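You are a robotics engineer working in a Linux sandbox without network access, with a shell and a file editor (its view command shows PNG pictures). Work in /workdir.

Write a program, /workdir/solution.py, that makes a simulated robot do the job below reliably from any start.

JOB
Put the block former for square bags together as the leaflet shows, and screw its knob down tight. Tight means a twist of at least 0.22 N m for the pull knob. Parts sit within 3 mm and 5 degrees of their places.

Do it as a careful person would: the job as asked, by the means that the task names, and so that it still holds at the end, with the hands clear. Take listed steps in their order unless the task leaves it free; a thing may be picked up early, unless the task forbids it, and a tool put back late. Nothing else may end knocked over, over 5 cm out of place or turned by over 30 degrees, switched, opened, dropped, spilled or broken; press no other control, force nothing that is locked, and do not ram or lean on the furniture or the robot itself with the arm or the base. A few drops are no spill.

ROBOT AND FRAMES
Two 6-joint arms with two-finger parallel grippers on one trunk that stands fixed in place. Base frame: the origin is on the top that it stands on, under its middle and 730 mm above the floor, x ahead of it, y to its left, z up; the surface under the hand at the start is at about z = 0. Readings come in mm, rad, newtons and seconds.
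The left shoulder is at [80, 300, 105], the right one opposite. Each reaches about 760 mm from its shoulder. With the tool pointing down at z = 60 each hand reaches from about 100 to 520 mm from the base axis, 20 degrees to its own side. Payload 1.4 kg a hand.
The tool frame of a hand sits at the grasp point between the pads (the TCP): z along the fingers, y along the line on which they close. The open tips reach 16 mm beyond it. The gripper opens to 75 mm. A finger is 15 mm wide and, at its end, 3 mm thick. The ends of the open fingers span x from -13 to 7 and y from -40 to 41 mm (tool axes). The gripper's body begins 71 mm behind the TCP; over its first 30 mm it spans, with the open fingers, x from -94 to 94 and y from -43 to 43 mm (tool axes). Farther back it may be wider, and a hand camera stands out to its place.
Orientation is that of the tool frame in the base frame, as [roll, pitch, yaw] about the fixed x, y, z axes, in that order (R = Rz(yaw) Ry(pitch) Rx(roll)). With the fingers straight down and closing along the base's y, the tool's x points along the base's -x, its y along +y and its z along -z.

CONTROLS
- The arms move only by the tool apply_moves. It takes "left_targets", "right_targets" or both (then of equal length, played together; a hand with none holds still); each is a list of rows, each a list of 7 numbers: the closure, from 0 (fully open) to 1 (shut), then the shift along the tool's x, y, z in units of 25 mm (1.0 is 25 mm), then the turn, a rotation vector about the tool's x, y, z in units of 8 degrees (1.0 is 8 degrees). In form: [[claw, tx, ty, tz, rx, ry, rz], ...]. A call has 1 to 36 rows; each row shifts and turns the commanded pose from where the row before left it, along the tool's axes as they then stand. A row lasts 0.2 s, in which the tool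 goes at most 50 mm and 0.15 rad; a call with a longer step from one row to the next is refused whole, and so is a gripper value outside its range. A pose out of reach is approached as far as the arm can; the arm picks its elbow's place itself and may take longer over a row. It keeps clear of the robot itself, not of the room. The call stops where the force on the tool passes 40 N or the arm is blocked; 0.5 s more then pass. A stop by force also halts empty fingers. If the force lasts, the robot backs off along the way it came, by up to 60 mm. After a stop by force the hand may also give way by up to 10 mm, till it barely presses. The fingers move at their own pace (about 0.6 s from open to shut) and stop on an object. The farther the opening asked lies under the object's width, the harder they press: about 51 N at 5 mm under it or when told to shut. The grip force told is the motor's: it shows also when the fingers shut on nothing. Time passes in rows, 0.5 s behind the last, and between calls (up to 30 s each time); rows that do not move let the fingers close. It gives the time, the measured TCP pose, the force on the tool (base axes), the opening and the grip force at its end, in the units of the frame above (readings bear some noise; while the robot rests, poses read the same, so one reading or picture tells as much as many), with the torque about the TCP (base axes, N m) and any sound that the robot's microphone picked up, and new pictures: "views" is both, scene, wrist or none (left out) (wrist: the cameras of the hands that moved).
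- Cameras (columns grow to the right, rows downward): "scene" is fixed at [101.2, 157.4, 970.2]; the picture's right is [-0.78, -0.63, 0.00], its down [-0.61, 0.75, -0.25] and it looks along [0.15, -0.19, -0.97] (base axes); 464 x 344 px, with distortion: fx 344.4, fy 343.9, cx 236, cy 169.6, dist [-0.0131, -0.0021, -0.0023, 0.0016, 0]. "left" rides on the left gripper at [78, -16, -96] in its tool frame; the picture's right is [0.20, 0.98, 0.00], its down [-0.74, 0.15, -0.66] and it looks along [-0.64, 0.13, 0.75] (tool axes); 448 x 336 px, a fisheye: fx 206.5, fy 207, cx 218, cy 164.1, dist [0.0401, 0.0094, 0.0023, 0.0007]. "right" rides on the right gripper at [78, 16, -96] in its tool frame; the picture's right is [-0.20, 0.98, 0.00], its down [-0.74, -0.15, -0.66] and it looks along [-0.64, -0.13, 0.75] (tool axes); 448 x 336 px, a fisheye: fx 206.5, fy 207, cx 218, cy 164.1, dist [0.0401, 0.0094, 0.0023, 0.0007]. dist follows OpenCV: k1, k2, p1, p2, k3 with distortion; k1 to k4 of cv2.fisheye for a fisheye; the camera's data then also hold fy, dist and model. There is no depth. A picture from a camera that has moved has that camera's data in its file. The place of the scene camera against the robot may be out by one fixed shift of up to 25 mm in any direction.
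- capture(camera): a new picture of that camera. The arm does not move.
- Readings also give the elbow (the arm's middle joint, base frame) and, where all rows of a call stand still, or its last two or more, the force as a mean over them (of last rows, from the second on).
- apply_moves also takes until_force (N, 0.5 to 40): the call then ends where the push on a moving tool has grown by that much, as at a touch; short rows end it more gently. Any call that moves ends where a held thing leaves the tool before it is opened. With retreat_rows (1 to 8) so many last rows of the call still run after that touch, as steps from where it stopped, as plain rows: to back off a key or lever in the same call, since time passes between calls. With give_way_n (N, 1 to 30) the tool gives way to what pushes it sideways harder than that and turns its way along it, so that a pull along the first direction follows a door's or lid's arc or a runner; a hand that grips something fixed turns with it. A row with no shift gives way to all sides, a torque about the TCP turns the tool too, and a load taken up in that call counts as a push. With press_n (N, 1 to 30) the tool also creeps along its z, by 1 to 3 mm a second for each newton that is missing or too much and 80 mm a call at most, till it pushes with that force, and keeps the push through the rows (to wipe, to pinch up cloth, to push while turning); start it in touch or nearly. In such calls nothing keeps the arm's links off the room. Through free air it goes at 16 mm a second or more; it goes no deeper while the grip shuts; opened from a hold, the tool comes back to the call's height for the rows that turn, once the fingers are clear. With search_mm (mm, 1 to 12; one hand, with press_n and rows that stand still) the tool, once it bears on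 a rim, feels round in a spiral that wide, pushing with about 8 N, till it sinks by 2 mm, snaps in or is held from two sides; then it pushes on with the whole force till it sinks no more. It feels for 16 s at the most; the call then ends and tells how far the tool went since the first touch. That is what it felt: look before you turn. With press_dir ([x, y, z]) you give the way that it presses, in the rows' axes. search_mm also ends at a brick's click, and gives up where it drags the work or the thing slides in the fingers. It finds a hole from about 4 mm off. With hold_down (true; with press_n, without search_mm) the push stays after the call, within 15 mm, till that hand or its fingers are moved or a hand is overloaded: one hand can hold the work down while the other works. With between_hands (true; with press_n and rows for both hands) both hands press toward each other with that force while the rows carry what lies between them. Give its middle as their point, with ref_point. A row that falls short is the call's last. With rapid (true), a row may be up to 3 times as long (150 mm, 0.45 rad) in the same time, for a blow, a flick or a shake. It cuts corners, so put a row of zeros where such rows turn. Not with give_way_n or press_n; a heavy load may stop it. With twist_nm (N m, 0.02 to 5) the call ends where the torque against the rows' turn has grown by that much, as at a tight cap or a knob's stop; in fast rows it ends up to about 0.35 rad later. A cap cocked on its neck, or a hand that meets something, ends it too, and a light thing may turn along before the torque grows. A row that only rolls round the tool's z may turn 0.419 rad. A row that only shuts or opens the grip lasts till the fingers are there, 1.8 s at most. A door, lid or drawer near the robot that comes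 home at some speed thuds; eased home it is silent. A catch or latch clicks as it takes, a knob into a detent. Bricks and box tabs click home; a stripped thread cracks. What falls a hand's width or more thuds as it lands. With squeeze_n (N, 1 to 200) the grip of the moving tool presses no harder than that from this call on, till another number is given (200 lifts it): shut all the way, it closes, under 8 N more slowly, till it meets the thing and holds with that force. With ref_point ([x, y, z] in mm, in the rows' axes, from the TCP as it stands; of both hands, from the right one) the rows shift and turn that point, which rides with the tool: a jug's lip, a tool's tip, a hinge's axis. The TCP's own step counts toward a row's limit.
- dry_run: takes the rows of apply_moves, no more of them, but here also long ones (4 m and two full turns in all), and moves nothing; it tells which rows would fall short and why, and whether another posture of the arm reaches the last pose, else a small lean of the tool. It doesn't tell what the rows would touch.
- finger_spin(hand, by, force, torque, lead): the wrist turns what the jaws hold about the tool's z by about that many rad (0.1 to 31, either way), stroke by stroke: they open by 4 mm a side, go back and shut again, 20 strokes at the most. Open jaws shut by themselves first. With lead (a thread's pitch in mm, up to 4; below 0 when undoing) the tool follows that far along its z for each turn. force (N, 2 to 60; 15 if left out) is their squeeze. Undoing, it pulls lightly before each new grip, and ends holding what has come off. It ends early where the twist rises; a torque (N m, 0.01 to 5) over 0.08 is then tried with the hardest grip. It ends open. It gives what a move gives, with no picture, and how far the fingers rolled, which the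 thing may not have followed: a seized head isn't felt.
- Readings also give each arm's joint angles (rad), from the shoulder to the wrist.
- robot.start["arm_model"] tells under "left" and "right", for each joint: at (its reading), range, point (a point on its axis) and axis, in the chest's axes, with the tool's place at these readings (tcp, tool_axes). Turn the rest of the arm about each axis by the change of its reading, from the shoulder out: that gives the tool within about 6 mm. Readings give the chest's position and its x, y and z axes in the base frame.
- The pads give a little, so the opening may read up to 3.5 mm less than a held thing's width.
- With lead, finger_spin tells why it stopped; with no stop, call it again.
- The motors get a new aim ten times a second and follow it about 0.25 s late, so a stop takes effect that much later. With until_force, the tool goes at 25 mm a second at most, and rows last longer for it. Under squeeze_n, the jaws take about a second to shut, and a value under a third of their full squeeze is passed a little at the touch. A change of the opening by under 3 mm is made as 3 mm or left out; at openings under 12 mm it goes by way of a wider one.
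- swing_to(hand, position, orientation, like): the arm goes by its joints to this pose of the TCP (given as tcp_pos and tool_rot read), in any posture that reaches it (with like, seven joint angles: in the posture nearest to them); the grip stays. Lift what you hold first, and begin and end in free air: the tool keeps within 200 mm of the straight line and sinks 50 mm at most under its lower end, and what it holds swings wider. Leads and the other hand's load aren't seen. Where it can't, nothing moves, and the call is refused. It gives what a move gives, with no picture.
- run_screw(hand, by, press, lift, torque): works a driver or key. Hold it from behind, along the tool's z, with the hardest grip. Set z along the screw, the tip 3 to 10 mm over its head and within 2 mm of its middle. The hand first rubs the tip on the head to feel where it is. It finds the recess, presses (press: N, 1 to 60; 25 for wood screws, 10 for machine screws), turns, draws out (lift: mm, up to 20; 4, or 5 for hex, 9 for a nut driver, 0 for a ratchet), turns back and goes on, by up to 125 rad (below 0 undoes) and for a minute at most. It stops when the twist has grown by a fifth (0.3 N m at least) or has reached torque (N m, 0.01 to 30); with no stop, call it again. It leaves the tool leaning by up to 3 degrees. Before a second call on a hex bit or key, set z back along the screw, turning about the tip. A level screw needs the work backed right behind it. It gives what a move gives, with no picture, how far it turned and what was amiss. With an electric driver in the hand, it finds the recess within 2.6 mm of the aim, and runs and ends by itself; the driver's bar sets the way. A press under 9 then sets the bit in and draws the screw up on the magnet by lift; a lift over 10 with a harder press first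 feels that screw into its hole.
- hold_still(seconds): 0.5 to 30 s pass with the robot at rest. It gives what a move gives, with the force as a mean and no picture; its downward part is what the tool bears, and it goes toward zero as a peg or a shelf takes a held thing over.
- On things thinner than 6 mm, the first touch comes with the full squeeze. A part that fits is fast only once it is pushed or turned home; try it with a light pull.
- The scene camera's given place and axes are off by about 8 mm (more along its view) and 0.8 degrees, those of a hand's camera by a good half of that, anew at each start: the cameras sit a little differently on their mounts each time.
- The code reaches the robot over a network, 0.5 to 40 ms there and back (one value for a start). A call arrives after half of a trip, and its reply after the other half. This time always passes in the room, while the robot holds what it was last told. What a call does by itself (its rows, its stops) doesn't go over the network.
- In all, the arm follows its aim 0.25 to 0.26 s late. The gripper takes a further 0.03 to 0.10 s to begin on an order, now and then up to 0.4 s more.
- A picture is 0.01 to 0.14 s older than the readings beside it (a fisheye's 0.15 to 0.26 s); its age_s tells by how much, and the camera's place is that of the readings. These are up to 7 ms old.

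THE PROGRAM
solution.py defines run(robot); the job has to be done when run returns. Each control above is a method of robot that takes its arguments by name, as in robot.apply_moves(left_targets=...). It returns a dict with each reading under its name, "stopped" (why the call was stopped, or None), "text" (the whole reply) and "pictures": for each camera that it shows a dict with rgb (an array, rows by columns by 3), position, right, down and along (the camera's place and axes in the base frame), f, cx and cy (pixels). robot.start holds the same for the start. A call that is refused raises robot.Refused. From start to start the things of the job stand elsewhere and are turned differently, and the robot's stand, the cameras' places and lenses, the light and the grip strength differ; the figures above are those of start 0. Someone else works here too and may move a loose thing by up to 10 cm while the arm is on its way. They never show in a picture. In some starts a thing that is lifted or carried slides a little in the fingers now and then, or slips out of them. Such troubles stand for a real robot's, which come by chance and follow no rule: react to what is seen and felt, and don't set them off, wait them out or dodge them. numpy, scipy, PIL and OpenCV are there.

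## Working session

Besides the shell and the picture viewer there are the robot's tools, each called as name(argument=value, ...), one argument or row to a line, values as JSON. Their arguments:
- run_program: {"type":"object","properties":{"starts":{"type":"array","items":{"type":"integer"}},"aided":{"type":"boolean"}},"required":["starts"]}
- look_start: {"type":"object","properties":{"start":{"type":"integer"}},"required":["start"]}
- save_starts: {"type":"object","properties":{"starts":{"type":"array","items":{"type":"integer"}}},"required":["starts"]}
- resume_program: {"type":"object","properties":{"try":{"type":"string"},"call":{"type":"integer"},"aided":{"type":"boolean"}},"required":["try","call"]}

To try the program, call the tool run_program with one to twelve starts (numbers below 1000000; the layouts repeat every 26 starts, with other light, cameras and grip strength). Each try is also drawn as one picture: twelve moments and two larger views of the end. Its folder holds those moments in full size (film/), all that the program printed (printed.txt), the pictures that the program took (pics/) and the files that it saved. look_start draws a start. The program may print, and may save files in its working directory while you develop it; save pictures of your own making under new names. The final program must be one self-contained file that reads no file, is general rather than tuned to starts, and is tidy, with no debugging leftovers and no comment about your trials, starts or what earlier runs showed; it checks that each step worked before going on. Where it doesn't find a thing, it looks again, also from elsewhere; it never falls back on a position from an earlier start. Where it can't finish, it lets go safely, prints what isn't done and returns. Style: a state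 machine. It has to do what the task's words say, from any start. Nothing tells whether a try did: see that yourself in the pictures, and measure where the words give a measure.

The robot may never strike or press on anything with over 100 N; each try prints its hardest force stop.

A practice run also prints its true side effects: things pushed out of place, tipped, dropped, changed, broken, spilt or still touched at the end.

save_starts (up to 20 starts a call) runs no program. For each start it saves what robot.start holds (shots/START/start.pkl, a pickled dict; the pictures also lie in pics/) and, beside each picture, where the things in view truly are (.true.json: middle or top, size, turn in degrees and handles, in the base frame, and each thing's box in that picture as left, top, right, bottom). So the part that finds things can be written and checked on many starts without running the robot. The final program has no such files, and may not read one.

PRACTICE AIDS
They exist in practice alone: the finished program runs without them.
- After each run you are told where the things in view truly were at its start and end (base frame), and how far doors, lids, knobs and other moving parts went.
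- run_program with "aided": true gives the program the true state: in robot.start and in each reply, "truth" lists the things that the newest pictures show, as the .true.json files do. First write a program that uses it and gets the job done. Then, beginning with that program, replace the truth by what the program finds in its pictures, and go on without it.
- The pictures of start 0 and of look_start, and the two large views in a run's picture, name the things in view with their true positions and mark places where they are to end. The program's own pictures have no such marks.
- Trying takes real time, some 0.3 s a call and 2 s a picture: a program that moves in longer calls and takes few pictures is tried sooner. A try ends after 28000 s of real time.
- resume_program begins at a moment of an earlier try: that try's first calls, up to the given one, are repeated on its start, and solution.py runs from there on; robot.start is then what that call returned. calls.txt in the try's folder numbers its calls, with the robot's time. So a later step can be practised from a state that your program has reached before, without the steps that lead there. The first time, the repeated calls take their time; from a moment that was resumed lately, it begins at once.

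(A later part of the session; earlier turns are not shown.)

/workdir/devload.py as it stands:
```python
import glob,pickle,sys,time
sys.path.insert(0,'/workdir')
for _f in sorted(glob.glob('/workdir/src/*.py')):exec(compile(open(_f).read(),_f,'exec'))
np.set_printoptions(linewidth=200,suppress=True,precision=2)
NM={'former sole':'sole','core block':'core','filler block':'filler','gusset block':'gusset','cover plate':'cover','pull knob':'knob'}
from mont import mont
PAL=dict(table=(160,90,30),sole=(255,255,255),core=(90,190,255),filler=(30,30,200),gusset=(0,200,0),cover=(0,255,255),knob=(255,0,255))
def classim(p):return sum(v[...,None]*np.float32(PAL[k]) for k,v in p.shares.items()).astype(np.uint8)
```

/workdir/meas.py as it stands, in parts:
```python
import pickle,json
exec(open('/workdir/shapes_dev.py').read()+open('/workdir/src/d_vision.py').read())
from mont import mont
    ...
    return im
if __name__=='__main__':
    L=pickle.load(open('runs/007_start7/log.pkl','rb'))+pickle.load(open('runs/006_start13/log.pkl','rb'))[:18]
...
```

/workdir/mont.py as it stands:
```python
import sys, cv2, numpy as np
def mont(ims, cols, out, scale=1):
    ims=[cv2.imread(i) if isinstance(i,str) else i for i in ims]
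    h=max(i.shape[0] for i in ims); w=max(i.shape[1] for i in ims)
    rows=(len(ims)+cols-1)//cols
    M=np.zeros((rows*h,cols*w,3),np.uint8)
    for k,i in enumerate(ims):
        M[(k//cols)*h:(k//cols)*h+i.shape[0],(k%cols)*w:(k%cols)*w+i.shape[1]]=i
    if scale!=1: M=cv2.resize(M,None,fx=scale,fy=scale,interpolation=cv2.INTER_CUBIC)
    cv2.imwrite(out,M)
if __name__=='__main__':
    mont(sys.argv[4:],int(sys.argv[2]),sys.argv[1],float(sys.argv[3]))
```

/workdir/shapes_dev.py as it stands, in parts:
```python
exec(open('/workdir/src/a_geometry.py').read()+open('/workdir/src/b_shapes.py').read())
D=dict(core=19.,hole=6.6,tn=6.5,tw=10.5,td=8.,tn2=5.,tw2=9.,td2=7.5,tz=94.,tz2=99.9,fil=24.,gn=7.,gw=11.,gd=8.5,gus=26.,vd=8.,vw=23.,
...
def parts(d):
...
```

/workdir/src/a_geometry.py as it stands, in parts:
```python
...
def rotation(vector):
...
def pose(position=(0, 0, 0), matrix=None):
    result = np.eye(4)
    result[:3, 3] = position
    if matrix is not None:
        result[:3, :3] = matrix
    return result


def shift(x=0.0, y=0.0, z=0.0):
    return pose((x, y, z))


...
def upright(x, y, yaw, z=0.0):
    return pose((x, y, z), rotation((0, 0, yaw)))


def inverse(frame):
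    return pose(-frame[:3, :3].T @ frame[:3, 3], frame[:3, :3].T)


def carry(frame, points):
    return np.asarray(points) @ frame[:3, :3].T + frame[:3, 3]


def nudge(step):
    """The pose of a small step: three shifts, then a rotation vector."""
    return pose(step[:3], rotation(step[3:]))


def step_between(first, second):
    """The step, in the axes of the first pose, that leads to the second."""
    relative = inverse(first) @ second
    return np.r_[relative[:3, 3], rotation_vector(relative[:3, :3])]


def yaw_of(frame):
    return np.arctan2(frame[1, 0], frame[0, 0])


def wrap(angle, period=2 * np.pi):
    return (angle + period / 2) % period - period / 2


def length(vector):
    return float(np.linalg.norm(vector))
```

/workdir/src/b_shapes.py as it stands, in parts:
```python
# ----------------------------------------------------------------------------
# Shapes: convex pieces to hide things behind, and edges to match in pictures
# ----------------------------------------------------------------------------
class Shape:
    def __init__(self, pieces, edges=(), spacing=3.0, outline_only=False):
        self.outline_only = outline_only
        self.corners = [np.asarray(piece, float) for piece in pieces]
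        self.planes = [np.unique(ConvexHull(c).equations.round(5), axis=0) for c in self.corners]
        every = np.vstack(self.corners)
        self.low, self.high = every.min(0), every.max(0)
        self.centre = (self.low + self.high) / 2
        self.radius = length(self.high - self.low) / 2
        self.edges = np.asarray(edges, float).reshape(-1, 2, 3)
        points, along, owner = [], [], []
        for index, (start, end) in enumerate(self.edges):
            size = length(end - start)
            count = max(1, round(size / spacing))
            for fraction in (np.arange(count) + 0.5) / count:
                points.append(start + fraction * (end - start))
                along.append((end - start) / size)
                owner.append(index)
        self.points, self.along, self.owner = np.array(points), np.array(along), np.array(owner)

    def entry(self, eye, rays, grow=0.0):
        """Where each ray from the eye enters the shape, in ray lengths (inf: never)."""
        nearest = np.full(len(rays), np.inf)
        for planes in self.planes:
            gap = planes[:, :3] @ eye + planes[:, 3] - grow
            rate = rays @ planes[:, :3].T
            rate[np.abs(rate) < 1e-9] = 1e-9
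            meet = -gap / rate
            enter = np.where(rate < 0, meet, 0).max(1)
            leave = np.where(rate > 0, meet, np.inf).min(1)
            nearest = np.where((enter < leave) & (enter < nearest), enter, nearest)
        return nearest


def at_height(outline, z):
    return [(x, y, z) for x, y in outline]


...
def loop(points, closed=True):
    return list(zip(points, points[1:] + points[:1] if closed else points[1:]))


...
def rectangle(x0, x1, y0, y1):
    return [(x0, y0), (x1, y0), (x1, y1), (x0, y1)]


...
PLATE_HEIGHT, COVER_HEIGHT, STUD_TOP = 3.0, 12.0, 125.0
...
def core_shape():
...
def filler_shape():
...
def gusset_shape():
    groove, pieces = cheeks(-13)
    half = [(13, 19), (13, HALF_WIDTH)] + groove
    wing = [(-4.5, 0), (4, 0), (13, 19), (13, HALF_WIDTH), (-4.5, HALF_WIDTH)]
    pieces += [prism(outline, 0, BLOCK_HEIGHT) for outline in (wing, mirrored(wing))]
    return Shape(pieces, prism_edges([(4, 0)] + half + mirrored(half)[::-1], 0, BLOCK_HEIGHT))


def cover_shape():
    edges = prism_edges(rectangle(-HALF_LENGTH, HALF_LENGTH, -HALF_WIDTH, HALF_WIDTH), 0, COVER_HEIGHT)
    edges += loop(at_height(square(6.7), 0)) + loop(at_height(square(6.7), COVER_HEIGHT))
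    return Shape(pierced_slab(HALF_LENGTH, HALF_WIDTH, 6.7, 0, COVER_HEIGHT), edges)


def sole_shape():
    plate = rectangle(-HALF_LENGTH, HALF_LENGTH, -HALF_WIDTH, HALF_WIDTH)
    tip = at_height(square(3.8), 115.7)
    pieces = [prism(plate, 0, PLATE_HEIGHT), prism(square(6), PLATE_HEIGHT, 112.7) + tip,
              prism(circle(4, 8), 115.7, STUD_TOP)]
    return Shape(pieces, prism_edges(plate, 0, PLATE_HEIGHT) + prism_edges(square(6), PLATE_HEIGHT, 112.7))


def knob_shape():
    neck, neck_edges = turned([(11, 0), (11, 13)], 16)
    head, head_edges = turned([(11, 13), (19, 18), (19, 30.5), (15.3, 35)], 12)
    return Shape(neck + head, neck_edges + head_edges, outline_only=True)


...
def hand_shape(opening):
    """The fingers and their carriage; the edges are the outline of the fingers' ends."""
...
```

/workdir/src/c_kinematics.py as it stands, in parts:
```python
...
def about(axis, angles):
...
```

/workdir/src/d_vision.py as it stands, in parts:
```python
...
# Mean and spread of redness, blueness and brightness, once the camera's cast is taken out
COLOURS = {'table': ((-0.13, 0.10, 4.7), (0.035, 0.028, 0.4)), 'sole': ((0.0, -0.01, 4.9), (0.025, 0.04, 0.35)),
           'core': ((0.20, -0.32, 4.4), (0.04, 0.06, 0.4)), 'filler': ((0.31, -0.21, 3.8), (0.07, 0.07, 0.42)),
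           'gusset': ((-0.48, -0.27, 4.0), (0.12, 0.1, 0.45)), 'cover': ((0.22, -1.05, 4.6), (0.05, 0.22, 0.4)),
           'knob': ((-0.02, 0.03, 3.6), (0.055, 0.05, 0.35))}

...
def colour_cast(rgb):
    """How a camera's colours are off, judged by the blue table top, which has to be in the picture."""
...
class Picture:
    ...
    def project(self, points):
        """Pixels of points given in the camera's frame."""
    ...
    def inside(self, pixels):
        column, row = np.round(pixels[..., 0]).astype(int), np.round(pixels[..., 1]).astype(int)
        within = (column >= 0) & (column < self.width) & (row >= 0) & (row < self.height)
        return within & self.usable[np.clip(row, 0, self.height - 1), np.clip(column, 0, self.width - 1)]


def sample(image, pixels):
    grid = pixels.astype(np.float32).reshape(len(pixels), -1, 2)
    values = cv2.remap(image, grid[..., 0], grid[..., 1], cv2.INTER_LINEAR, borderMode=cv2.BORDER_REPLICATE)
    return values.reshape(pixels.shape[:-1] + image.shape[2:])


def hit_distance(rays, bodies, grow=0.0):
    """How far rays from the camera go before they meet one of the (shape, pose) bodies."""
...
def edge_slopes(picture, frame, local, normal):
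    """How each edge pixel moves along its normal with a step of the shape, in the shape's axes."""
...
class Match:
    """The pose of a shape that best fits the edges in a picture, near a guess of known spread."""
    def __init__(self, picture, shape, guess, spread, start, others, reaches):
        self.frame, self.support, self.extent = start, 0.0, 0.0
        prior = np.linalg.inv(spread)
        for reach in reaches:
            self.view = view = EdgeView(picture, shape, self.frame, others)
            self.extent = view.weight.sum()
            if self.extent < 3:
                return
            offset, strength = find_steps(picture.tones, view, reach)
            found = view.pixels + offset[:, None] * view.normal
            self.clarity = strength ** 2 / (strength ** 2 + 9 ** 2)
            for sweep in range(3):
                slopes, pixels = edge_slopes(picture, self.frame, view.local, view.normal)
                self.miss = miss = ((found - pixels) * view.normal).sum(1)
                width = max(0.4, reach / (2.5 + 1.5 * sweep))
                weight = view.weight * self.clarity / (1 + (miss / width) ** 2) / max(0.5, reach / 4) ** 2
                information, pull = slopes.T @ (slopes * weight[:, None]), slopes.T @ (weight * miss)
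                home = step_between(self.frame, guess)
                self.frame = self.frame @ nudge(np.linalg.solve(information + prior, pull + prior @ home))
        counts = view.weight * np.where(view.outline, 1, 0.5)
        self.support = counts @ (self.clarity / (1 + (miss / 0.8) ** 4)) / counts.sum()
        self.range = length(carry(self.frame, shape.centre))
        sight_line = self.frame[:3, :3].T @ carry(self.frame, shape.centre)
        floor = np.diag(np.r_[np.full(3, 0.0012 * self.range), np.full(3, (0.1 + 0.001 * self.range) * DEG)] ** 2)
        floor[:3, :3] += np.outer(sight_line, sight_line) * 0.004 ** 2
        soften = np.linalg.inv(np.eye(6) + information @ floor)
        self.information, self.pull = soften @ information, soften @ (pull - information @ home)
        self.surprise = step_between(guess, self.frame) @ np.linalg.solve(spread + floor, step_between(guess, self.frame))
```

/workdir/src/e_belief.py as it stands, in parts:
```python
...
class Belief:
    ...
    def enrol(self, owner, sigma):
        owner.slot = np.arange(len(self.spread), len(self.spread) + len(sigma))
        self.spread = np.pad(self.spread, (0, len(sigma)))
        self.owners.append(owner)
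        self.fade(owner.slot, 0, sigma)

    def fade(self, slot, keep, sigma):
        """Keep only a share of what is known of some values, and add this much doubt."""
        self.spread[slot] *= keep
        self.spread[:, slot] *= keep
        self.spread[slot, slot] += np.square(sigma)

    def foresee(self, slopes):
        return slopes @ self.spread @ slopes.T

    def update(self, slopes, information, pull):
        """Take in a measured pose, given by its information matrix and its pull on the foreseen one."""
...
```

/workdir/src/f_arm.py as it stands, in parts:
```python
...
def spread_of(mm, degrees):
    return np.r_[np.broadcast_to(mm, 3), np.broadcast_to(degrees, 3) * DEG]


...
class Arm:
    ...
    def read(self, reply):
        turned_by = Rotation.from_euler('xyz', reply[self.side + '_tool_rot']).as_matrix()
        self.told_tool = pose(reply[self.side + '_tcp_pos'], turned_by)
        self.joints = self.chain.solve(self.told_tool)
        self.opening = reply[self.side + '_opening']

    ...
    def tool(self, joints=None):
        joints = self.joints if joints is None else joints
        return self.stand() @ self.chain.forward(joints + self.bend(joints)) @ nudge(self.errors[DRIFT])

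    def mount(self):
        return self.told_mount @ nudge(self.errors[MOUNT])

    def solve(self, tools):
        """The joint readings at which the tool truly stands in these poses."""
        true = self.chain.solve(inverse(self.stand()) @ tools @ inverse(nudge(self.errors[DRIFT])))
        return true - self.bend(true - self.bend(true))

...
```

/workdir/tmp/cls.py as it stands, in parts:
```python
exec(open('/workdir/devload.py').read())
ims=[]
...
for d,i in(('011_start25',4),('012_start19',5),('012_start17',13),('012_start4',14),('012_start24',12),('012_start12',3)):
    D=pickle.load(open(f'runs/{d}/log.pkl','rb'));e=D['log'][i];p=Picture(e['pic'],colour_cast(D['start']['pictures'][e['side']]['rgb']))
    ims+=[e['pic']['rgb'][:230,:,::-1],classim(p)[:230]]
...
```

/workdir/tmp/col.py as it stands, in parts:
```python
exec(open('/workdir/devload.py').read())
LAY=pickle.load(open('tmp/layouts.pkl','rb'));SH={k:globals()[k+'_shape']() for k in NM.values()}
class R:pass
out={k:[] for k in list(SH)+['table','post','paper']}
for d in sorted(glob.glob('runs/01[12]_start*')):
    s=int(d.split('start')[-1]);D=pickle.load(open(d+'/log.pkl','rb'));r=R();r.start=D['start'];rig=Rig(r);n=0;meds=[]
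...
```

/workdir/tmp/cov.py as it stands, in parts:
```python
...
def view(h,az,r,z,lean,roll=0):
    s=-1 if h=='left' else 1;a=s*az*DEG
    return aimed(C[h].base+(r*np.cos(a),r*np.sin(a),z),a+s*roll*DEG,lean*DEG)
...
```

View /workdir/tmp/a.png

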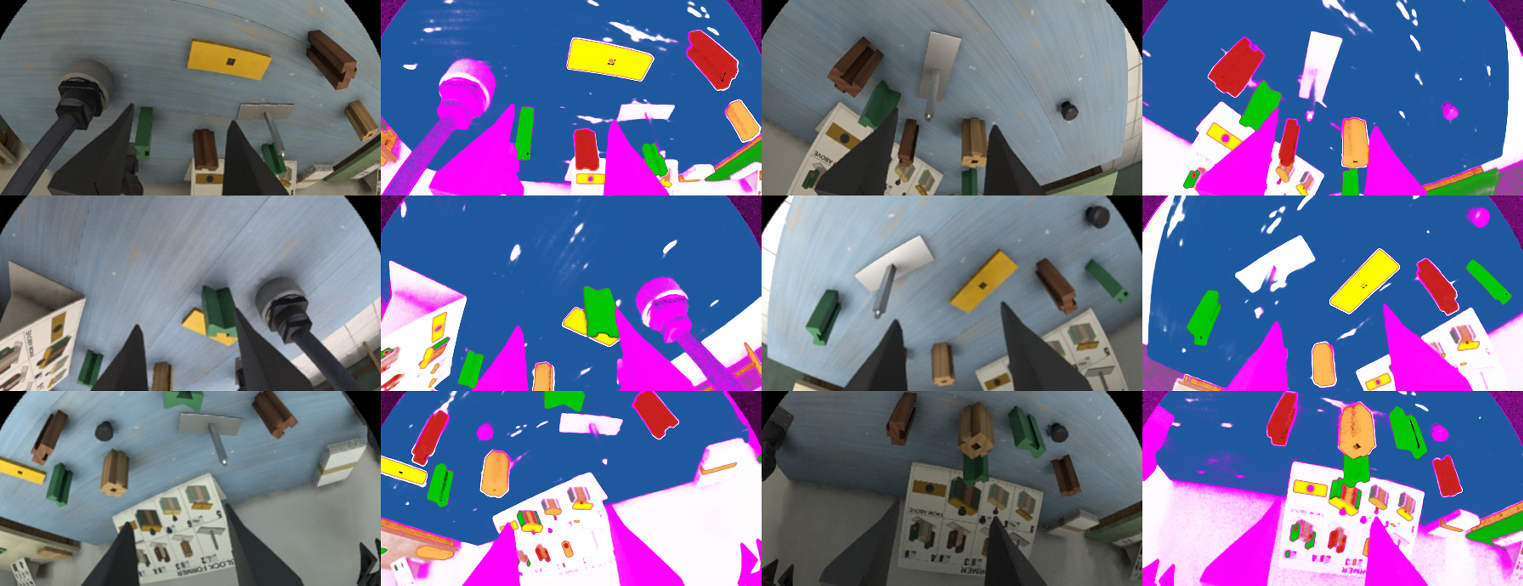

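```bash
cd /workdir && cat >> src/b_shapes.py <<'EOF'


SHAPES = {'sole': sole_shape(), 'core': core_shape(), 'filler': filler_shape(), 'gusset': gusset_shape(),
          'cover': cover_shape(), 'knob': knob_shape()}
SYMMETRY = {'sole': np.pi, 'core': np.pi, 'filler': 2 * np.pi, 'gusset': 2 * np.pi, 'cover': np.pi, 'knob': np.pi / 6}
# The leaflet is a tent whose printed face looks toward its -y
LEAFLET_FRONT, LEAFLET_RIDGE, LEAFLET_HALF = np.array([0, -96.0, 0]), np.array([0, 38.0, 265]), 210.0
LEAFLET = Shape([[np.add(point, (x, 0, 0)) for x in (-LEAFLET_HALF, LEAFLET_HALF)
                  for point in (LEAFLET_FRONT, LEAFLET_RIDGE, -LEAFLET_FRONT)]])
EOF
cat > src/g_scene.py <<'EOF'
# ----------------------------------------------------------------------------
# What is on the table, as the hand cameras show it
# ----------------------------------------------------------------------------
ON_TABLE = spread_of((0, 0, 0.1), (0.05, 0.05, 0))


def doubt_on_table(mm, degrees):
    return ON_TABLE + spread_of((mm, mm, 0), (0, 0, degrees))


def both(matrix):
    return np.kron(np.eye(2), matrix)


class Part:
    """A part whose pose is kept in the base frame, or in the tool frame of the arm that holds it."""

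    def __init__(self, kind, frame):
        self.kind, self.shape, self.frame = kind, SHAPES[kind], frame
        self.holder, self.seat = None, None
        self.trust, self.nearest, self.sight = 0, np.inf, None

    def correct(self, step):
        self.frame = pose(self.frame[:3, 3] + step[:3], rotation(step[3:]) @ self.frame[:3, :3])

    def where(self):
        return self.frame if self.holder is None else self.holder.tool() @ self.frame

    def middle(self):
        return carry(self.where(), self.shape.centre)


def spun(frame, centre, angle, axis=UP):
    """The pose after a turn about an axis through a point."""
    return pose(centre) @ pose(matrix=rotation(angle * axis)) @ pose(-centre) @ frame


class Sight(Picture):
    """A picture from a hand camera, with the arm's joints at that moment."""

    def __init__(self, arm, data):
        super().__init__(data, arm.cast)
        self.arm, self.joints = arm, arm.joints
        self.hand = hand_shape(round(arm.opening * 2) / 2)
        self.hand_depth = self.depth_map([self.own_hand()])
        self.open_view = self.usable & (cv2.dilate(np.isfinite(self.hand_depth).astype(np.uint8), np.ones((5, 5))) == 0)

    def camera(self):
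        return self.arm.tool(self.joints) @ self.arm.mount()

    def own_hand(self):
        return self.hand, inverse(self.arm.mount())

    def frame_of(self, part):
        if part.holder is self.arm:
            return inverse(self.arm.mount()) @ part.frame
        return inverse(self.camera()) @ part.where()

    def camera_slopes(self):
        """How the camera moves, in its own axes, with each of the arm's errors."""
        camera, errors, slopes = self.camera(), self.arm.errors, []
        for index in range(len(errors)):
            errors[index] += 1e-4
            slopes.append(step_between(camera, self.camera()) / 1e-4)
            errors[index] -= 1e-4
        return np.array(slopes).T

    def slopes(self, frame, camera_slopes, part=None, in_hand=False):
        """How a thing seen at this pose moves, in its own axes, with all that the filter estimates."""
        slopes = np.zeros((6, len(self.arm.rig.belief.spread)))
        moved = np.vstack([camera_slopes[:3] + np.cross(camera_slopes[3:].T, frame[:3, 3]).T, camera_slopes[3:]])
        used = MOUNT if in_hand else slice(None)
        slopes[:, self.arm.slot[used]] = -(both(frame[:3, :3].T) @ moved)[:, used]
        if part is not None:
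            slopes[:, part.slot] = both(part.frame[:3, :3].T)
        return slopes

    def table_share(self, points):
        """How much points of the base frame look like table; NaN where they are not in view."""
        pixels = self.project(carry(inverse(self.camera()), points))
        return self.look_up(self.shares['table'], pixels)

    def look_up(self, image, pixels):
        columns = np.clip(np.round(pixels[..., 0]), 0, self.width - 1).astype(int)
        rows = np.clip(np.round(pixels[..., 1]), 0, self.height - 1).astype(int)
        return np.where(self.open_view[rows, columns], image[rows, columns], np.nan)

    def overlay(self, kind, frame, hidden, reach):
        """Slide a part's silhouette over its colour: best score, its pixel shift, and the share in view."""
        window, depth = self.silhouette(SHAPES[kind], frame, reach + 4)
        body = np.isfinite(depth)
        ring = (cv2.dilate(body.astype(np.uint8), np.ones((7, 7))) > 0) & ~body
        if kind == 'sole':
            body[body] = carry(inverse(frame), self.pixel_rays[window][body] * depth[body, None])[:, 2] < PLATE_HEIGHT + 1
        if body.sum() < 12:
            return 0.0, np.zeros(2), 0.0
        shown = self.usable[window] & (hidden[window] > np.where(np.isfinite(depth), depth, np.median(depth[body])) - 2)
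        own, table = self.shares[kind][window], self.shares['table'][window]
        scores = sum(cv2.matchTemplate(np.pad(gain * shown, reach).astype(np.float32), mask.astype(np.float32), cv2.TM_CCORR)
                     for gain, mask in ((1.25 * own - 0.75 * table - 0.25, body), (-0.6 * own, ring)))
        row, column = np.unravel_index(scores.argmax(), scores.shape)
        return scores.max(), np.array([column, row]) - reach, (body & shown).sum()

    def locate(self, kind, guesses, spread, others, tries=1):
        """The best match for a part, starting from those of the guessed poses that fit its colour best."""
        shape = SHAPES[kind]
        hidden = np.minimum(self.hand_depth, self.depth_map(others, around=(shape, guesses[0])))
        starts = []
        for guess in guesses:
            moves = np.vstack([edge_slopes(self, guess, shape.centre[None], normal[None])[0] for normal in np.eye(2)])
            doubt = moves @ spread @ moves.T
            reach = int(min(40, 3 * np.sqrt(np.trace(doubt))))
            score, moved, _ = self.overlay(kind, guess, hidden, reach) if reach > 2 else (0, np.zeros(2), 0)
            starts.append((score, guess, guess @ nudge(spread @ moves.T @ np.linalg.solve(doubt, moved))))
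        starts.sort(key=lambda start: -start[0])
        reaches = (5, 3, 2, 2) if reach > 2 else (3, 2, 2)
        best = None
        for _, guess, start in starts[:tries]:
            match = Match(self, shape, guess, spread, start, others + [self.own_hand()], reaches)
            score, _, match.area = self.overlay(kind, match.frame, hidden, 0)
            match.colour = score / max(match.area, 1)
            match.merit = match.support + 0.5 * match.colour - 0.002 * match.surprise
            if best is None or match.merit > best.merit:
                best = match
        return best


class Scene:
    def __init__(self, rig):
        self.rig, self.belief = rig, rig.belief
        self.parts, self.sights, self.leaflet = [], [], None

    def bodies(self, sight, without=None):
        """All known things but one, in the frame of a camera."""
        bodies = [(part.shape, sight.frame_of(part)) for part in self.parts if part is not without]
        if self.leaflet is not None:
            bodies.append((LEAFLET, inverse(sight.camera()) @ self.leaflet))
        return bodies

    def measure_mount(self, sight):
        """The outline of the fingers tells how the camera sits on the hand."""
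        for _ in range(2):
            hand, guess = sight.own_hand()
            slopes = sight.slopes(guess, sight.camera_slopes(), in_hand=True)
            spread = self.belief.foresee(slopes)
            starts = [shift(x, y) @ guess for x in (-4, 0, 4) for y in (-4, 0, 4)]
            match = max((Match(sight, hand, guess, spread, start, [], (6, 4, 2, 2)) for start in starts),
                        key=lambda match: match.support)
            if match.support > 0.8:
                self.belief.update(slopes, match.information, match.pull)
                sight.hand_depth = sight.depth_map([sight.own_hand()])
                return True
        return False

    def settle_drift(self, sight):
        """The small errors that the arm's model leaves change as the arm moves on."""
        arm = sight.arm
        keep = np.exp(-0.02 - length(sight.joints - arm.looked_from) / 0.6)
        self.belief.fade(arm.slot[DRIFT], keep, ARM_DOUBT[DRIFT] * np.sqrt(1 - keep ** 2))
        arm.errors[DRIFT] *= keep
        arm.looked_from = sight.joints

    def study(self, sight, search=True):
        """Follow the known parts in a picture, then look in it for others."""
        self.settle_drift(sight)
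        camera_slopes = sight.camera_slopes()
        for part in sorted(self.parts, key=lambda part: length(sight.frame_of(part)[:3, 3])):
            if part.holder in (None, sight.arm):
                self.follow(sight, part, camera_slopes)
        while search and self.search(sight, camera_slopes):
            pass

    def follow(self, sight, part, camera_slopes):
        guess, others = sight.frame_of(part), self.bodies(sight, part)
        points = carry(guess, part.shape.points[::4])
        shown = sight.inside(sight.project(points)) & (hit_distance(points, others + [sight.own_hand()], -1) > 1)
        loose = part.holder is None and part.seat is None
        if shown.mean() < (0.45 if loose else 0.1):
            return
        slopes = sight.slopes(guess, camera_slopes, part, part.holder is not None)
        match = sight.locate(part.kind, [guess], self.belief.foresee(slopes), others)
        if match.support > 0.55 and match.colour > 0.3 and match.surprise < 40:
            self.belief.update(slopes, match.information, match.pull)
            part.trust, part.sight = min(part.trust + 1, 3), sight
            part.match = match
        elif loose and match.area > 60 and match.colour < -0.1:
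            part.trust -= 2
            if part.trust < 0 or match.range < 330:
                self.parts.remove(part)

    def search(self, sight, camera_slopes):
        """Add the part that best explains a patch of colour which no known part accounts for."""
        sure = [(part.shape, sight.frame_of(part)) for part in self.parts
                if part.holder or part.seat or (part.sight is sight and part.nearest < 1.3 * part.match.range)]
        explained = cv2.dilate(np.isfinite(sight.depth_map(sure)).astype(np.uint8), np.ones((5, 5))) > 0
        found = []
        for kind in SHAPES:
            mask = ((sight.shares[kind] > 0.5) & sight.open_view & ~explained).astype(np.uint8)
            _, _, stats, centres = cv2.connectedComponentsWithStats(cv2.morphologyEx(mask, cv2.MORPH_OPEN, np.ones((3, 3))))
            for area, centre in zip(stats[1:, cv2.CC_STAT_AREA], centres[1:]):
                key = kind, area, tuple(centre.round())
                if area > 30 and key not in sight.tried:
                    match = self.explain(sight, kind, area, centre, camera_slopes)
                    found += [(match.merit * match.area ** 0.2, kind, match, key)] if match else []
                    if not match:
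                        sight.tried.add(key)
        if not found:
            return False
        _, kind, match, key = max(found, key=lambda entry: entry[0])
        sight.tried.add(key)
        self.admit(sight, kind, match, camera_slopes)
        return True

    def explain(self, sight, kind, area, pixel, camera_slopes):
        """The match of a part standing where a patch of its colour is seen, if it is a convincing one."""
        camera, shape = sight.camera(), SHAPES[kind]
        ray = camera[:3, :3] @ sight.rays(pixel)
        spot = camera[:3, 3] + ray * ((PLATE_HEIGHT if kind == 'sole' else shape.centre[2]) - camera[2, 3]) / min(ray[2], -0.01)
        if not self.could_stand_at(spot):
            return None
        yaws = np.arange(0, SYMMETRY[kind] - 0.01, 15 * DEG)
        guesses = [inverse(camera) @ upright(spot[0], spot[1], yaw) for yaw in yaws]
        seeming = np.isfinite(sight.silhouette(shape, guesses[0], 0)[1]).sum()
        if not 0.25 * seeming < area < 3 * seeming:
            return None
        others = [(part.shape, sight.frame_of(part)) for part in self.parts
                  if part.sight is sight and length((part.middle() - spot)[:2]) > 40]
        seen = self.belief.foresee(sight.slopes(guesses[0], camera_slopes))
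        spread = np.diag(np.r_[0, 0, seen[2, 2], np.full(2, np.trace(seen[3:5, 3:5]) / 2), 0] + doubt_on_table(25, 10) ** 2)
        match = sight.locate(kind, guesses, spread, others, tries=5)
        whole = sight.inside(sight.project(carry(match.frame, shape.points))).mean()
        around = camera @ match.frame
        foot = at_height(rectangle(shape.low[0] - 10, shape.high[0] + 10, shape.low[1] - 10, shape.high[1] + 10), 0)
        foot = np.vstack([np.linspace(a, b, 6) for a, b in loop(foot)])
        foot = carry(match.frame, foot)
        table, paper = [np.nansum(sight.look_up(sight.shares[name], sight.project(foot))) for name in ('table', 'sole')]
        convincing = match.support > 0.62 and match.colour > 0.5 and whole > 0.75 and table > max(5, 1.5 * paper)
        return match if convincing and self.could_stand_at(around[:3, 3]) else None

    def could_stand_at(self, spot):
        robot = [(0, 0)] + [arm.chain.base[:2] for arm in self.rig.arms]
        behind = self.leaflet is not None and (np.abs(carry(inverse(self.leaflet), spot)[:2]) < (195, 80)).all()
        return (-80 < spot[0] < 820 and abs(spot[1]) < 750 and not behind
                and min(length(spot[:2] - point) for point in robot) > 75)

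    def admit(self, sight, kind, match, camera_slopes):
        """Enter a newly matched part, unless one that was seen from nearer stands in its place."""
        seen = sight.camera() @ match.frame
        part = Part(kind, upright(seen[0, 3], seen[1, 3], yaw_of(seen)))
        rivals = [other for other in self.parts if length((other.middle() - part.middle())[:2]) < 30]
        if any(other.holder or other.seat or other.nearest < 0.9 * match.range for other in rivals):
            return
        self.parts = [other for other in self.parts if other not in rivals] + [part]
        self.belief.enrol(part, doubt_on_table(30, 15))
        guess = sight.frame_of(part)
        pull = match.pull_toward(guess)
        self.belief.update(sight.slopes(guess, camera_slopes, part), match.information, pull)
        part.trust, part.nearest, part.sight, part.match = 1, match.range, sight, match

    def find_leaflet(self):
        """Search for the pose at which the leaflet's outline has paper inside and table outside."""
        rounds = [(35, 12 * DEG, 35), (12, 4 * DEG, 20), (4, 1.3 * DEG, 10)]
        for step, angle, gap in rounds[0 if self.leaflet is None else 1:]:
            if self.leaflet is None:
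                axes = np.arange(200, 900, step), np.arange(-700, 700, step), np.arange(-np.pi, np.pi, angle)
            else:
                axes = [middle + size * np.arange(-4, 5) for middle, size in
                        zip((*self.leaflet[:2, 3], yaw_of(self.leaflet)), (step, step, angle))]
            poses = np.stack(np.meshgrid(*axes), -1).reshape(-1, 3)
            scores = np.concatenate([self.leaflet_scores(batch, gap) for batch in np.array_split(poses, len(poses) // 700)])
            self.leaflet = upright(*poses[scores.argmax()])

    def leaflet_scores(self, poses, gap):
        slope = (LEAFLET_RIDGE - LEAFLET_FRONT) / length(LEAFLET_RIDGE - LEAFLET_FRONT)
        across, back = np.eye(3)[:2]
        pairs = [(LEAFLET_FRONT + x * across, slope, -back) for x in np.linspace(-170, 170, 7)]
        for side in (across, -across):
            pairs += [(LEAFLET_FRONT + LEAFLET_HALF * side + distance * way, -side, side)
                      for way, distance in ((slope, 50), (slope, 110), (slope, 170), (back, 60), (back, 140))]
        face = [LEAFLET_FRONT + x * across + up * slope for x in np.linspace(-165, 165, 6) for up in (50, 120, 190, 255)]
        local = np.array([edge + gap * inward for edge, inward, _ in pairs] + [edge + gap * out for edge, _, out in pairs] + face)
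        points = local @ about(2, poses[:, 2]).transpose(0, 2, 1) + (poses * (1, 1, 0))[:, None]
        scores, count = 0, len(pairs)
        for sight in self.sights:
            pixels = sight.project(carry(inverse(sight.camera()), points))
            table = np.nan_to_num(sight.look_up(sight.shares['table'], pixels))
            paper = np.nan_to_num(sight.look_up(sight.shares['sole'] + sight.shares['knob'], pixels[:, :count]))
            inked = cv2.blur(sum(sight.shares[kind] for kind in ('filler', 'gusset', 'cover')), (15, 15))
            ink = np.nan_to_num(sight.look_up(np.minimum(inked, 0.2), pixels[:, 2 * count:]))
            scores += (np.minimum(paper, table[:, count:2 * count]).sum(1) - table[:, :count].sum(1)
                       - table[:, 2 * count:].sum(1) + 2 * ink.sum(1))
        return scores
EOF
python - <<'EOF'
s=open('/workdir/src/d_vision.py').read()
s=s.replace('''

def sample(image''','''
    def window(self, shape, frame, pad):
        """The rows and columns in which a shape may show."""
        pixels = self.project(carry(frame, shape.skeleton))
        low = np.clip(pixels.min(0) - pad - 2, 0, (self.width, self.height)).astype(int)
        high = np.clip(pixels.max(0) + pad + 3, 0, (self.width, self.height)).astype(int)
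        return slice(low[1], high[1]), slice(low[0], high[0])

    def silhouette(self, shape, frame, pad):
        """A window round a shape, and the shape's distance at each of its pixels."""
        window = self.window(shape, frame, pad)
        return window, self.depth_map([(shape, frame)], window)[window]

    def depth_map(self, bodies, window=(slice(0, 10 ** 4),) * 2):
        depth = np.full((self.height, self.width), np.inf)
        for shape, frame in bodies:
            part = tuple(slice(max(a.start, b.start), min(a.stop, b.stop))
                         for a, b in zip(window, self.window(shape, frame, 0)))
            rays = self.pixel_rays[part]
            if rays.size:
                found = shape.entry(-frame[:3, :3].T @ frame[:3, 3], rays.reshape(-1, 3) @ frame[:3, :3])
                depth[part] = np.minimum(depth[part], found.reshape(rays.shape[:2]))
        return depth


def sample(image''',1)
s=s.replace("self.frame, self.support, self.extent = start, 0.0, 0.0\n","self.frame, self.support, self.surprise = start, 0.0, 0.0\n        self.range = length(carry(start, shape.centre))\n")
s=s.replace("""            self.extent = view.weight.sum()
            if self.extent < 3:""","""            if view.weight.sum() < 3:""")
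s=s.replace("""        self.range = length(carry(self.frame, shape.centre))
        sight_line""","""        sight_line""")
s=s.replace("""        self.information, self.pull = soften @ information, soften @ (pull - information @ home)
""","""        self.information, self.rest = soften @ information, soften @ -prior @ step_between(self.frame, guess)
        self.pull = self.pull_toward(guess)
""")
s+='''
    def pull_toward(self, frame):
        return self.rest + self.information @ step_between(frame, self.frame)
'''
open('/workdir/src/d_vision.py','w').write(s)
s=open('/workdir/src/b_shapes.py').read()
s=s.replace("""        self.centre = (self.low""","""        hull = every[ConvexHull(every).vertices]
        self.skeleton = np.unique(((hull[:, None] + hull[None]) / 2).reshape(-1, 3), axis=0) if len(hull) < 30 else hull
        self.centre = (self.low""")
s=s.replace("""            rate = rays @ planes[:, :3].T
            rate[np.abs(rate) < 1e-9] = 1e-9
            meet = -gap / rate
            enter = np.where(rate < 0, meet, 0).max(1)
            leave = np.where(rate > 0, meet, np.inf).min(1)
            nearest = np.where((enter < leave) & (enter < nearest), enter, nearest)
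""","""            rate = (planes[:, :3] / -(gap[:, None] + 1e-9)) @ rays.T
            facing = gap > 0
            enter = rate[facing].min(0, initial=1e9)
            hit = (enter > 0) & (enter > rate[~facing].max(0, initial=0))
            nearest[hit] = np.minimum(nearest[hit], 1 / enter[hit])
""")
open('/workdir/src/b_shapes.py','w').write(s)
s=open('/workdir/src/g_scene.py').read()
s=s.replace("self.depth_map(others, around=(shape, guesses[0]))","self.depth_map(others, self.window(shape, guesses[0], 60))")
s=s.replace("self.arm, self.joints = arm, arm.joints\n","self.arm, self.joints, self.tried = arm, arm.joints, set()\n")
open('/workdir/src/g_scene.py','w').write(s)
EOF
cat > tmp/surv.py <<'EOF'
exec(open('/workdir/devload.py').read())
LAY=pickle.load(open('tmp/layouts.pkl','rb'));NM2=NM
class R:pass
def report(sc,s):
    T=[t for t in LAY[s%26] if t['name'] in NM];out=[];used=set()
    for t in T:
        c=[(length(p.middle()[:2]-t['centre'][:2]),i) for i,p in enumerate(sc.parts) if p.kind==NM[t['name']]]
        if not c or min(c)[0]>45:out.append('MISS '+NM[t['name']]+str(t['centre'][:2]));continue
        d,i=min(c);p=sc.parts[i];used.add(i);out.append('%s %.0f/%.0f'%(p.kind[:3],d,wrap(yaw_of(p.frame)-t['yaw']*DEG,SYMMETRY[p.kind])/DEG))
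    out+=['EXTRA %s %s t%d'%(p.kind,p.middle().round(),p.trust) for i,p in enumerate(sc.parts) if i not in used]
    return ', '.join(out)
def leaf(sc,s):
    L=[t for t in LAY[s%26] if t['name']=='leaflet'][0];return np.round([*(sc.leaflet[:2,3]-L['centre'][:2]),wrap(yaw_of(sc.leaflet)-L['yaw']*DEG)/DEG])
def go(d):
    s=int(d.split('start')[-1]);D=pickle.load(open(d+'/log.pkl','rb'));r=R();r.start=D['start'];rig=Rig(r);sc=Scene(rig);t0=time.time();ok=[]
    def sight(e):
        a=rig.arms[e['side']=='right'];a.joints,a.opening=e['joints'],e['opening'];S=Sight(a,e['pic']);sc.sights.append(S);return S
    for a in rig.arms:sc.sights.append(Sight(a,r.start['pictures'][a.side]))
    for e in D['log']:
        if e['tag'][2]>300:
            S=sight(e)
            if e['tag'][0]==5:ok.append(sc.measure_mount(S))
    sc.find_leaflet();l0=leaf(sc,s);t1=time.time()
    for S in sc.sights:sc.study(S)
    sc.find_leaflet();l1=leaf(sc,s)
    for e in D['log']:
        if e['tag'][2]<=300:sc.study(sight(e))
    sc.find_leaflet()
    print(s,ok,l0,l1,leaf(sc,s),'%.0fs %.0fs'%(t1-t0,time.time()-t1),'\n   ',report(sc,s),flush=True)
    return sc
if __name__=='__main__':
    ds=sorted(glob.glob('runs/01[12]_start*'))
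    if len(sys.argv)>1:ds=[d for d in ds if d.split('start')[-1] in sys.argv[1:]]
    from multiprocessing import Pool
    def f(d):go(d)
    Pool(2).map(f,ds,1)
EOF
time OMP_NUM_THREADS=1 python tmp/surv.py 0 25
```

```text
25 [True, True] [350. 790. 174.] [386. 806. 177.] [378. 814. 177.] 2s 12s 
    sol 15/1, cor 17/-0, fil 14/-1, gus 14/180, fil 12/-0, gus 10/0, cov 12/0, kno 15/0
0 [True, True] [-17.  14.   1.] [3. 6. 1.] [3. 6. 2.] 2s 20s 
    sol 8/1, cor 10/1, fil 7/0, gus 8/0, fil 8/0, gus 12/1, cov 12/1, kno 11/3
real	0m23.173s
user	0m36.866s
sys	0m0.486s
```

```bash
cd /workdir && time OMP_NUM_THREADS=1 python tmp/surv.py
```

```text
0 [True, True] [-17.  14.   1.] [3. 6. 1.] [3. 6. 2.] 2s 20s 
    sol 8/1, cor 10/1, fil 7/0, gus 8/0, fil 8/0, gus 12/1, cov 12/1, kno 11/3
10 [True, True] [255. 978.  99.] [219. 950.  88.] [179. 994.  92.] 2s 24s 
    sol 13/2, cor 10/1, fil 21/2, gus 7/2, fil 11/2, gus 6/2, cov 15/2, kno 15/1
25 [True, True] [350. 790. 174.] [386. 806. 177.] [378. 814. 177.] 2s 12s 
    sol 15/1, cor 17/-0, fil 14/-1, gus 14/180, fil 12/-0, gus 10/0, cov 12/0, kno 15/0
12 [True, True] [27. 19.  0.] [-9.  3.  2.] [-5.  3.  0.] 2s 15s 
    sol 12/0, cor 8/1, fil 9/-0, gus 9/1, fil 8/-0, gus 7/0, cov 11/0, kno 10/-0
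14 [True, True] [419. 713. -98.] [399. 717. -81.] [363. 725. -87.] 2s 21s 
    sol 7/-1, cor 9/-1, fil 7/-1, gus 6/-1, fil 10/-0, gus 11/0, cov 12/-0, MISS knob[531.0, 214.0]
16 [True, True] [7. 8. 1.] [-5.  0.  2.] [-9.  0. -0.] 2s 15s 
    sol 6/0, cor 10/0, fil 9/0, gus 9/0, fil 7/1, gus 9/0, cov 10/1, kno 6/-13
17 [True, True] [-6. -5.  0.] [ -6. -13.   0.] [ -6. -13.  -1.] 2s 13s 
    sol 4/-1, cor 1/-1, fil 5/-1, gus 4/-0, fil 2/-1, gus 7/-1, cov 5/-1, MISS knob[399.0, 356.0]
19 [True, True] [-6. -9.  1.] [ 2. -1.  0.] [ 6. -5.  0.] 2s 15s 
    sol 2/-1, cor 3/-1, fil 2/-1, gus 6/0, fil 2/0, gus 1/0, cov 4/-1, MISS knob[369.0, 525.0]
24 [True, True] [37. 13.  4.] [-11.  13.   1.] [-7. 13.  1.] 2s 12s 
    sol 11/1, cor 8/0, fil 14/1, gus 11/1, fil 5/0, gus 5/0, cov 5/1, kno 8/1
21 [True, True] [26. -4.  1.] [-6.  8. -2.] [-6.  8. -2.] 2s 19s 
    sol 7/-0, cor 5/1, fil 6/0, gus 5/0, fil 3/0, gus 1/0, cov 4/-0, kno 6/7
4 [True, True] [35.  8. -2.] [  3. -16.  -1.] [  3. -12.  -1.] 2s 15s 
    sol 11/-2, cor 16/-2, fil 6/-1, gus 7/-1, fil 17/-0, gus 16/-3, cov 9/-1, kno 2/5
7 [True, True] [12.  5.  3.] [-4. -3. -3.] [-8. -3. -0.] 2s 19s 
    sol 1/-0, cor 4/-0, fil 3/-0, gus 5/-1, fil 4/-1, gus 4/-1, cov 5/0, kno 3/9
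8 [True, True] [-14.  25.   2.] [18. -7.  0.] [ 10. -11.  -1.] 2s 19s 
    sol 12/-1, cor 7/-1, fil 12/0, gus 13/-1, fil 9/-1, gus 9/-1, cov 9/-1, kno 13/3multiprocessing.pool.RemoteTraceback: 
"""
Traceback (most recent call last):
  File "/workdir/tmp/surv.py", line 35, in f
    def f(d):go(d)
             ~~^^^
  File "/workdir/tmp/surv.py", line 24, in go
    for S in sc.sights:sc.study(S)
                       ~~~~~~~~^^^
  File "/workdir/src/g_scene.py", line 170, in study
    while search and self.search(sight, camera_slopes):
                     ~~~~~~~~~~~^^^^^^^^^^^^^^^^^^^^^^
  File "/workdir/src/g_scene.py", line 203, in search
    match = self.explain(sight, kind, area, centre, camera_slopes)
  File "/workdir/src/g_scene.py", line 230, in explain
    match = sight.locate(kind, guesses, spread, others, tries=5)
  File "/workdir/src/g_scene.py", line 120, in locate
    score, _, match.area = self.overlay(kind, match.frame, hidden, 0)
                           ~~~~~~~~~~~~^^^^^^^^^^^^^^^^^^^^^^^^^^^^^^
  File "/workdir/src/g_scene.py", line 92, in overlay
    ring = (cv2.dilate(body.astype(np.uint8), np.ones((7, 7))) > 0) & ~body
            ~~~~~~~~~~^^^^^^^^^^^^^^^^^^^^^^^^^^^^^^^^^^^^^^^^
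cv2.error: OpenCV(4.12.0) /io/opencv/modules/imgproc/src/morph.dispatch.cpp:1037: error: (-215:Assertion failed) !src.empty() in function 'dilate'

"""

The above exception was the direct cause of the following exception:

Traceback (most recent call last):
  File "/workdir/tmp/surv.py", line 36, in <module>
    Pool(2).map(f,ds,1)
    ~~~~~~~~~~~^^^^^^^^
cv2.error: OpenCV(4.12.0) /io/opencv/modules/imgproc/src/morph.dispatch.cpp:1037: error: (-215:Assertion failed) !src.empty() in function 'dilate'


real	2m16.541s
user	4m18.769s
sys	0m1.097s
```

```bash
cd /workdir && python - <<'EOF'
s=open('/workdir/src/g_scene.py').read()
s=s.replace("""        body = np.isfinite(depth)
        ring = (cv2.dilate(body.astype(np.uint8), np.ones((7, 7))) > 0) & ~body
""","""        body = np.isfinite(depth)
        if body.sum() < 12:
            return 0.0, np.zeros(2), 0.0
        ring = (cv2.dilate(body.astype(np.uint8), np.ones((7, 7))) > 0) & ~body
""").replace("""        if body.sum() < 12:
            return 0.0, np.zeros(2), 0.0
        shown = self.usable[window] & (hidden[window] > np.where(np.isfinite(depth), depth, np.median(depth[body])) - 2)
""","""        shown = self.usable[window] & (hidden[window] > np.where(np.isfinite(depth), depth, depth.min()) - 2)
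""")
a=s.index("        scores, count = 0, len(pairs)")
s=s[:a]+'''        scores, count = 0, len(pairs)
        for sight in self.sights:
            camera = sight.camera()
            pixels = sight.project(carry(inverse(camera), points))
            inside, outside, printed = pixels[:, :count], pixels[:, count:2 * count], pixels[:, 2 * count:]
            paper, table = sight.shares['sole'] + sight.shares['knob'], sight.shares['table']
            ink = cv2.blur(sum(sight.shares[kind] for kind in ('filler', 'gusset', 'cover')), (9, 9))
            scores += np.nansum(np.minimum(sight.look_up(paper, inside), sight.look_up(table, outside)), 1)
            scores -= np.nansum(sight.look_up(table, inside), 1) + np.nansum(sight.look_up(table, printed), 1)
            shown, inked, white = [np.nansum(sight.look_up(image, printed), 1) for image in (np.ones_like(ink), ink, paper)]
            facing = ((camera[:3, 3] - points[:, -1]) * (about(2, poses[:, 2]) @ np.cross(across, slope))).sum(1) > 0
            scores += facing * (np.minimum.reduce([shown, inked / 0.1, white / 0.4]) - 0.5 * shown)
        return scores
'''
s=s.replace("for x in np.linspace(-165, 165, 6) for up in (50, 120, 190, 255)]","for x in np.linspace(-175, 175, 8) for up in (45, 80, 165, 200)]")
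open('/workdir/src/g_scene.py','w').write(s)
EOF
cat > tmp/kdbg.py <<'EOF'
exec(open('/workdir/tmp/surv.py').read().split("if __name__")[0])
ims=[]
for s in(17,19,14):
    D=pickle.load(open(f'runs/012_start{s}/log.pkl','rb'));t=[t for t in LAY[s] if t['name']=='pull knob'][0]
    for e in D['log']:
        p=Picture(e['pic'],colour_cast(D['start']['pictures'][e['side']]['rgb']));c=carry(inverse(p.told_pose),t['centre']);x=p.project(c)
        if p.inside(x) and length(c)<520 and len(ims)<32:
            ims+=[cv2.resize(cv2.getRectSubPix(np.ascontiguousarray(i),(60,60),tuple(map(float,x))),(150,150)) for i in(e['pic']['rgb'][...,::-1],classim(p))]
mont(ims,8,'tmp/a.png')
EOF
OMP_NUM_THREADS=1 python tmp/kdbg.py
```

```text
(no output)
```

View /workdir/tmp/a.png

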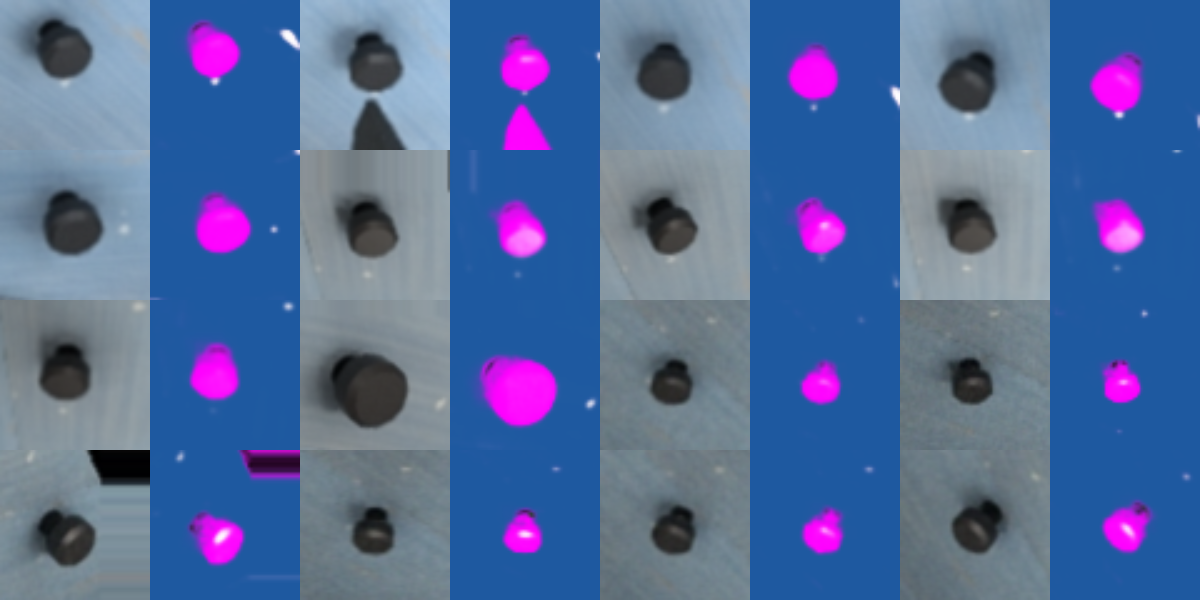

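```bash
cd /workdir && python - <<'EOF'
s=open('/workdir/src/g_scene.py').read()
s=s.replace("""        shown = self.usable[window] &""","""        body = cv2.erode(body.astype(np.uint8), np.ones((3, 3))) > 0
        shown = self.usable[window] &""")
open('/workdir/src/g_scene.py','w').write(s)
s=open('/workdir/src/d_vision.py').read()
s=s.replace("'table': ((-0.13, 0.10, 4.7), (0.035, 0.028, 0.4))","'table': ((-0.13, 0.10, 4.72), (0.035, 0.028, 0.3))").replace("(0.025, 0.04, 0.35)","(0.025, 0.04, 0.3)").replace("((-0.02, 0.03, 3.6), (0.055, 0.05, 0.35))","((-0.03, 0.03, 3.6), (0.06, 0.05, 0.42))")
open('/workdir/src/d_vision.py','w').write(s)
EOF
time OMP_NUM_THREADS=1 python tmp/surv.py
```

```text
0 [True, True] [-17.   6.  -3.] [-1.  6. -0.] [3. 6. 2.] 2s 18s 
    sol 8/1, cor 10/1, fil 7/0, gus 8/0, fil 8/0, gus 12/1, cov 12/1, kno 11/3
10 [True, True] [463. 605.  15.] [491. 577.  10.] [523. 577.   1.] 2s 21s 
    sol 13/2, cor 10/1, fil 22/2, gus 7/2, fil 11/2, gus 6/2, cov 15/2, kno 16/1
25 [True, True] [350. 790. 174.] [414. 806. 177.] [474. 810. 176.] 2s 11s 
    sol 15/1, cor 16/-0, fil 14/-1, gus 14/-0, fil 12/-0, gus 10/0, cov 12/0, kno 15/1
12 [True, True] [26. 23. -1.] [-6.  7.  2.] [-10.  -1.   0.] 2s 16s 
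    sol 12/0, cor 7/1, fil 9/-0, gus 9/1, fil 8/-0, gus 7/-0, cov 11/0, kno 9/-0
14 [True, True] [ 25. -12.   5.] [-3.  0. -2.] [-7. -4. -1.] 2s 17s 
    sol 7/-1, cor 9/-1, fil 7/-1, gus 7/-1, fil 10/-0, gus 11/0, cov 11/-0, kno 5/-3
16 [True, True] [22. 20. -0.] [ 6. 12. -0.] [-10.   0.  -0.] 2s 15s 
    sol 6/0, cor 10/0, fil 8/0, gus 9/0, fil 6/1, gus 8/0, cov 9/1, kno 5/-3
17 [True, True] [-2. -1.  0.] [-2. -9.  0.] [ -6. -17.  -1.] 2s 13s 
    sol 5/-1, cor 1/-1, fil 6/-1, gus 4/-0, fil 3/-1, gus 7/-1, cov 5/-1, kno 3/-4
19 [True, True] [-2. -9. -0.] [ 2. -5.  1.] [ 6. -5. -0.] 2s 14s 
    sol 1/-1, cor 3/-1, fil 2/-1, gus 6/0, fil 2/-0, gus 1/-0, cov 4/-1, kno 5/-0
20 [True, True] [48. 17.  6.] [-12.  13.   0.] [-12.   5.   0.] 2s 20s 
    sol 15/-1, cor 13/-0, fil 16/0, gus 15/1, fil 14/0, gus 13/0, cov 15/-0, kno 13/-0
21 [True, True] [26. -4.  1.] [-2.  0.  2.] [-6.  8. -2.] 2s 20s 
    sol 7/0, cor 5/1, fil 6/0, gus 5/0, fil 2/0, gus 1/0, cov 4/-0, kno 5/4
24 [True, True] [41. 17.  1.] [-11.  17.   0.] [-11.  17.   3.] 2s 13s 
    sol 11/1, cor 8/0, fil 14/1, gus 11/1, fil 6/0, gus 5/0, cov 4/1, kno 8/1
4 [True, True] [19. -4.  7.] [  3. -16.  -1.] [  3. -12.  -1.] 2s 15s 
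    sol 11/-2, cor 16/-2, fil 6/-1, gus 7/-1, fil 18/-0, gus 16/-3, cov 9/-1, kno 2/5
5 [True, True] [ 60. -12. -10.] [-4.  4.  2.] [0. 8. 2.] 2s 16s 
    sol 13/2, cor 22/-46, fil 20/2, gus 9/1, fil 11/1, gus 7/1, cov 12/1, kno 15/-2
7 [True, True] [-8.  1. -0.] [-4. -3. -1.] [-8. -3. -0.] 2s 18s 
    sol 1/-1, cor 4/-0, fil 4/-0, gus 5/-1, fil 4/-1, gus 4/-1, cov 6/0, kno 4/8
8 [True, True] [-10.  13.   4.] [14. -7. -1.] [  6. -11.  -1.] 2s 18s 
    sol 12/-1, cor 7/-1, fil 12/0, gus 13/-1, fil 9/-1, gus 9/-1, cov 9/-1, kno 14/3
real	2m26.430s
user	4m38.204s
sys	0m0.934s
```

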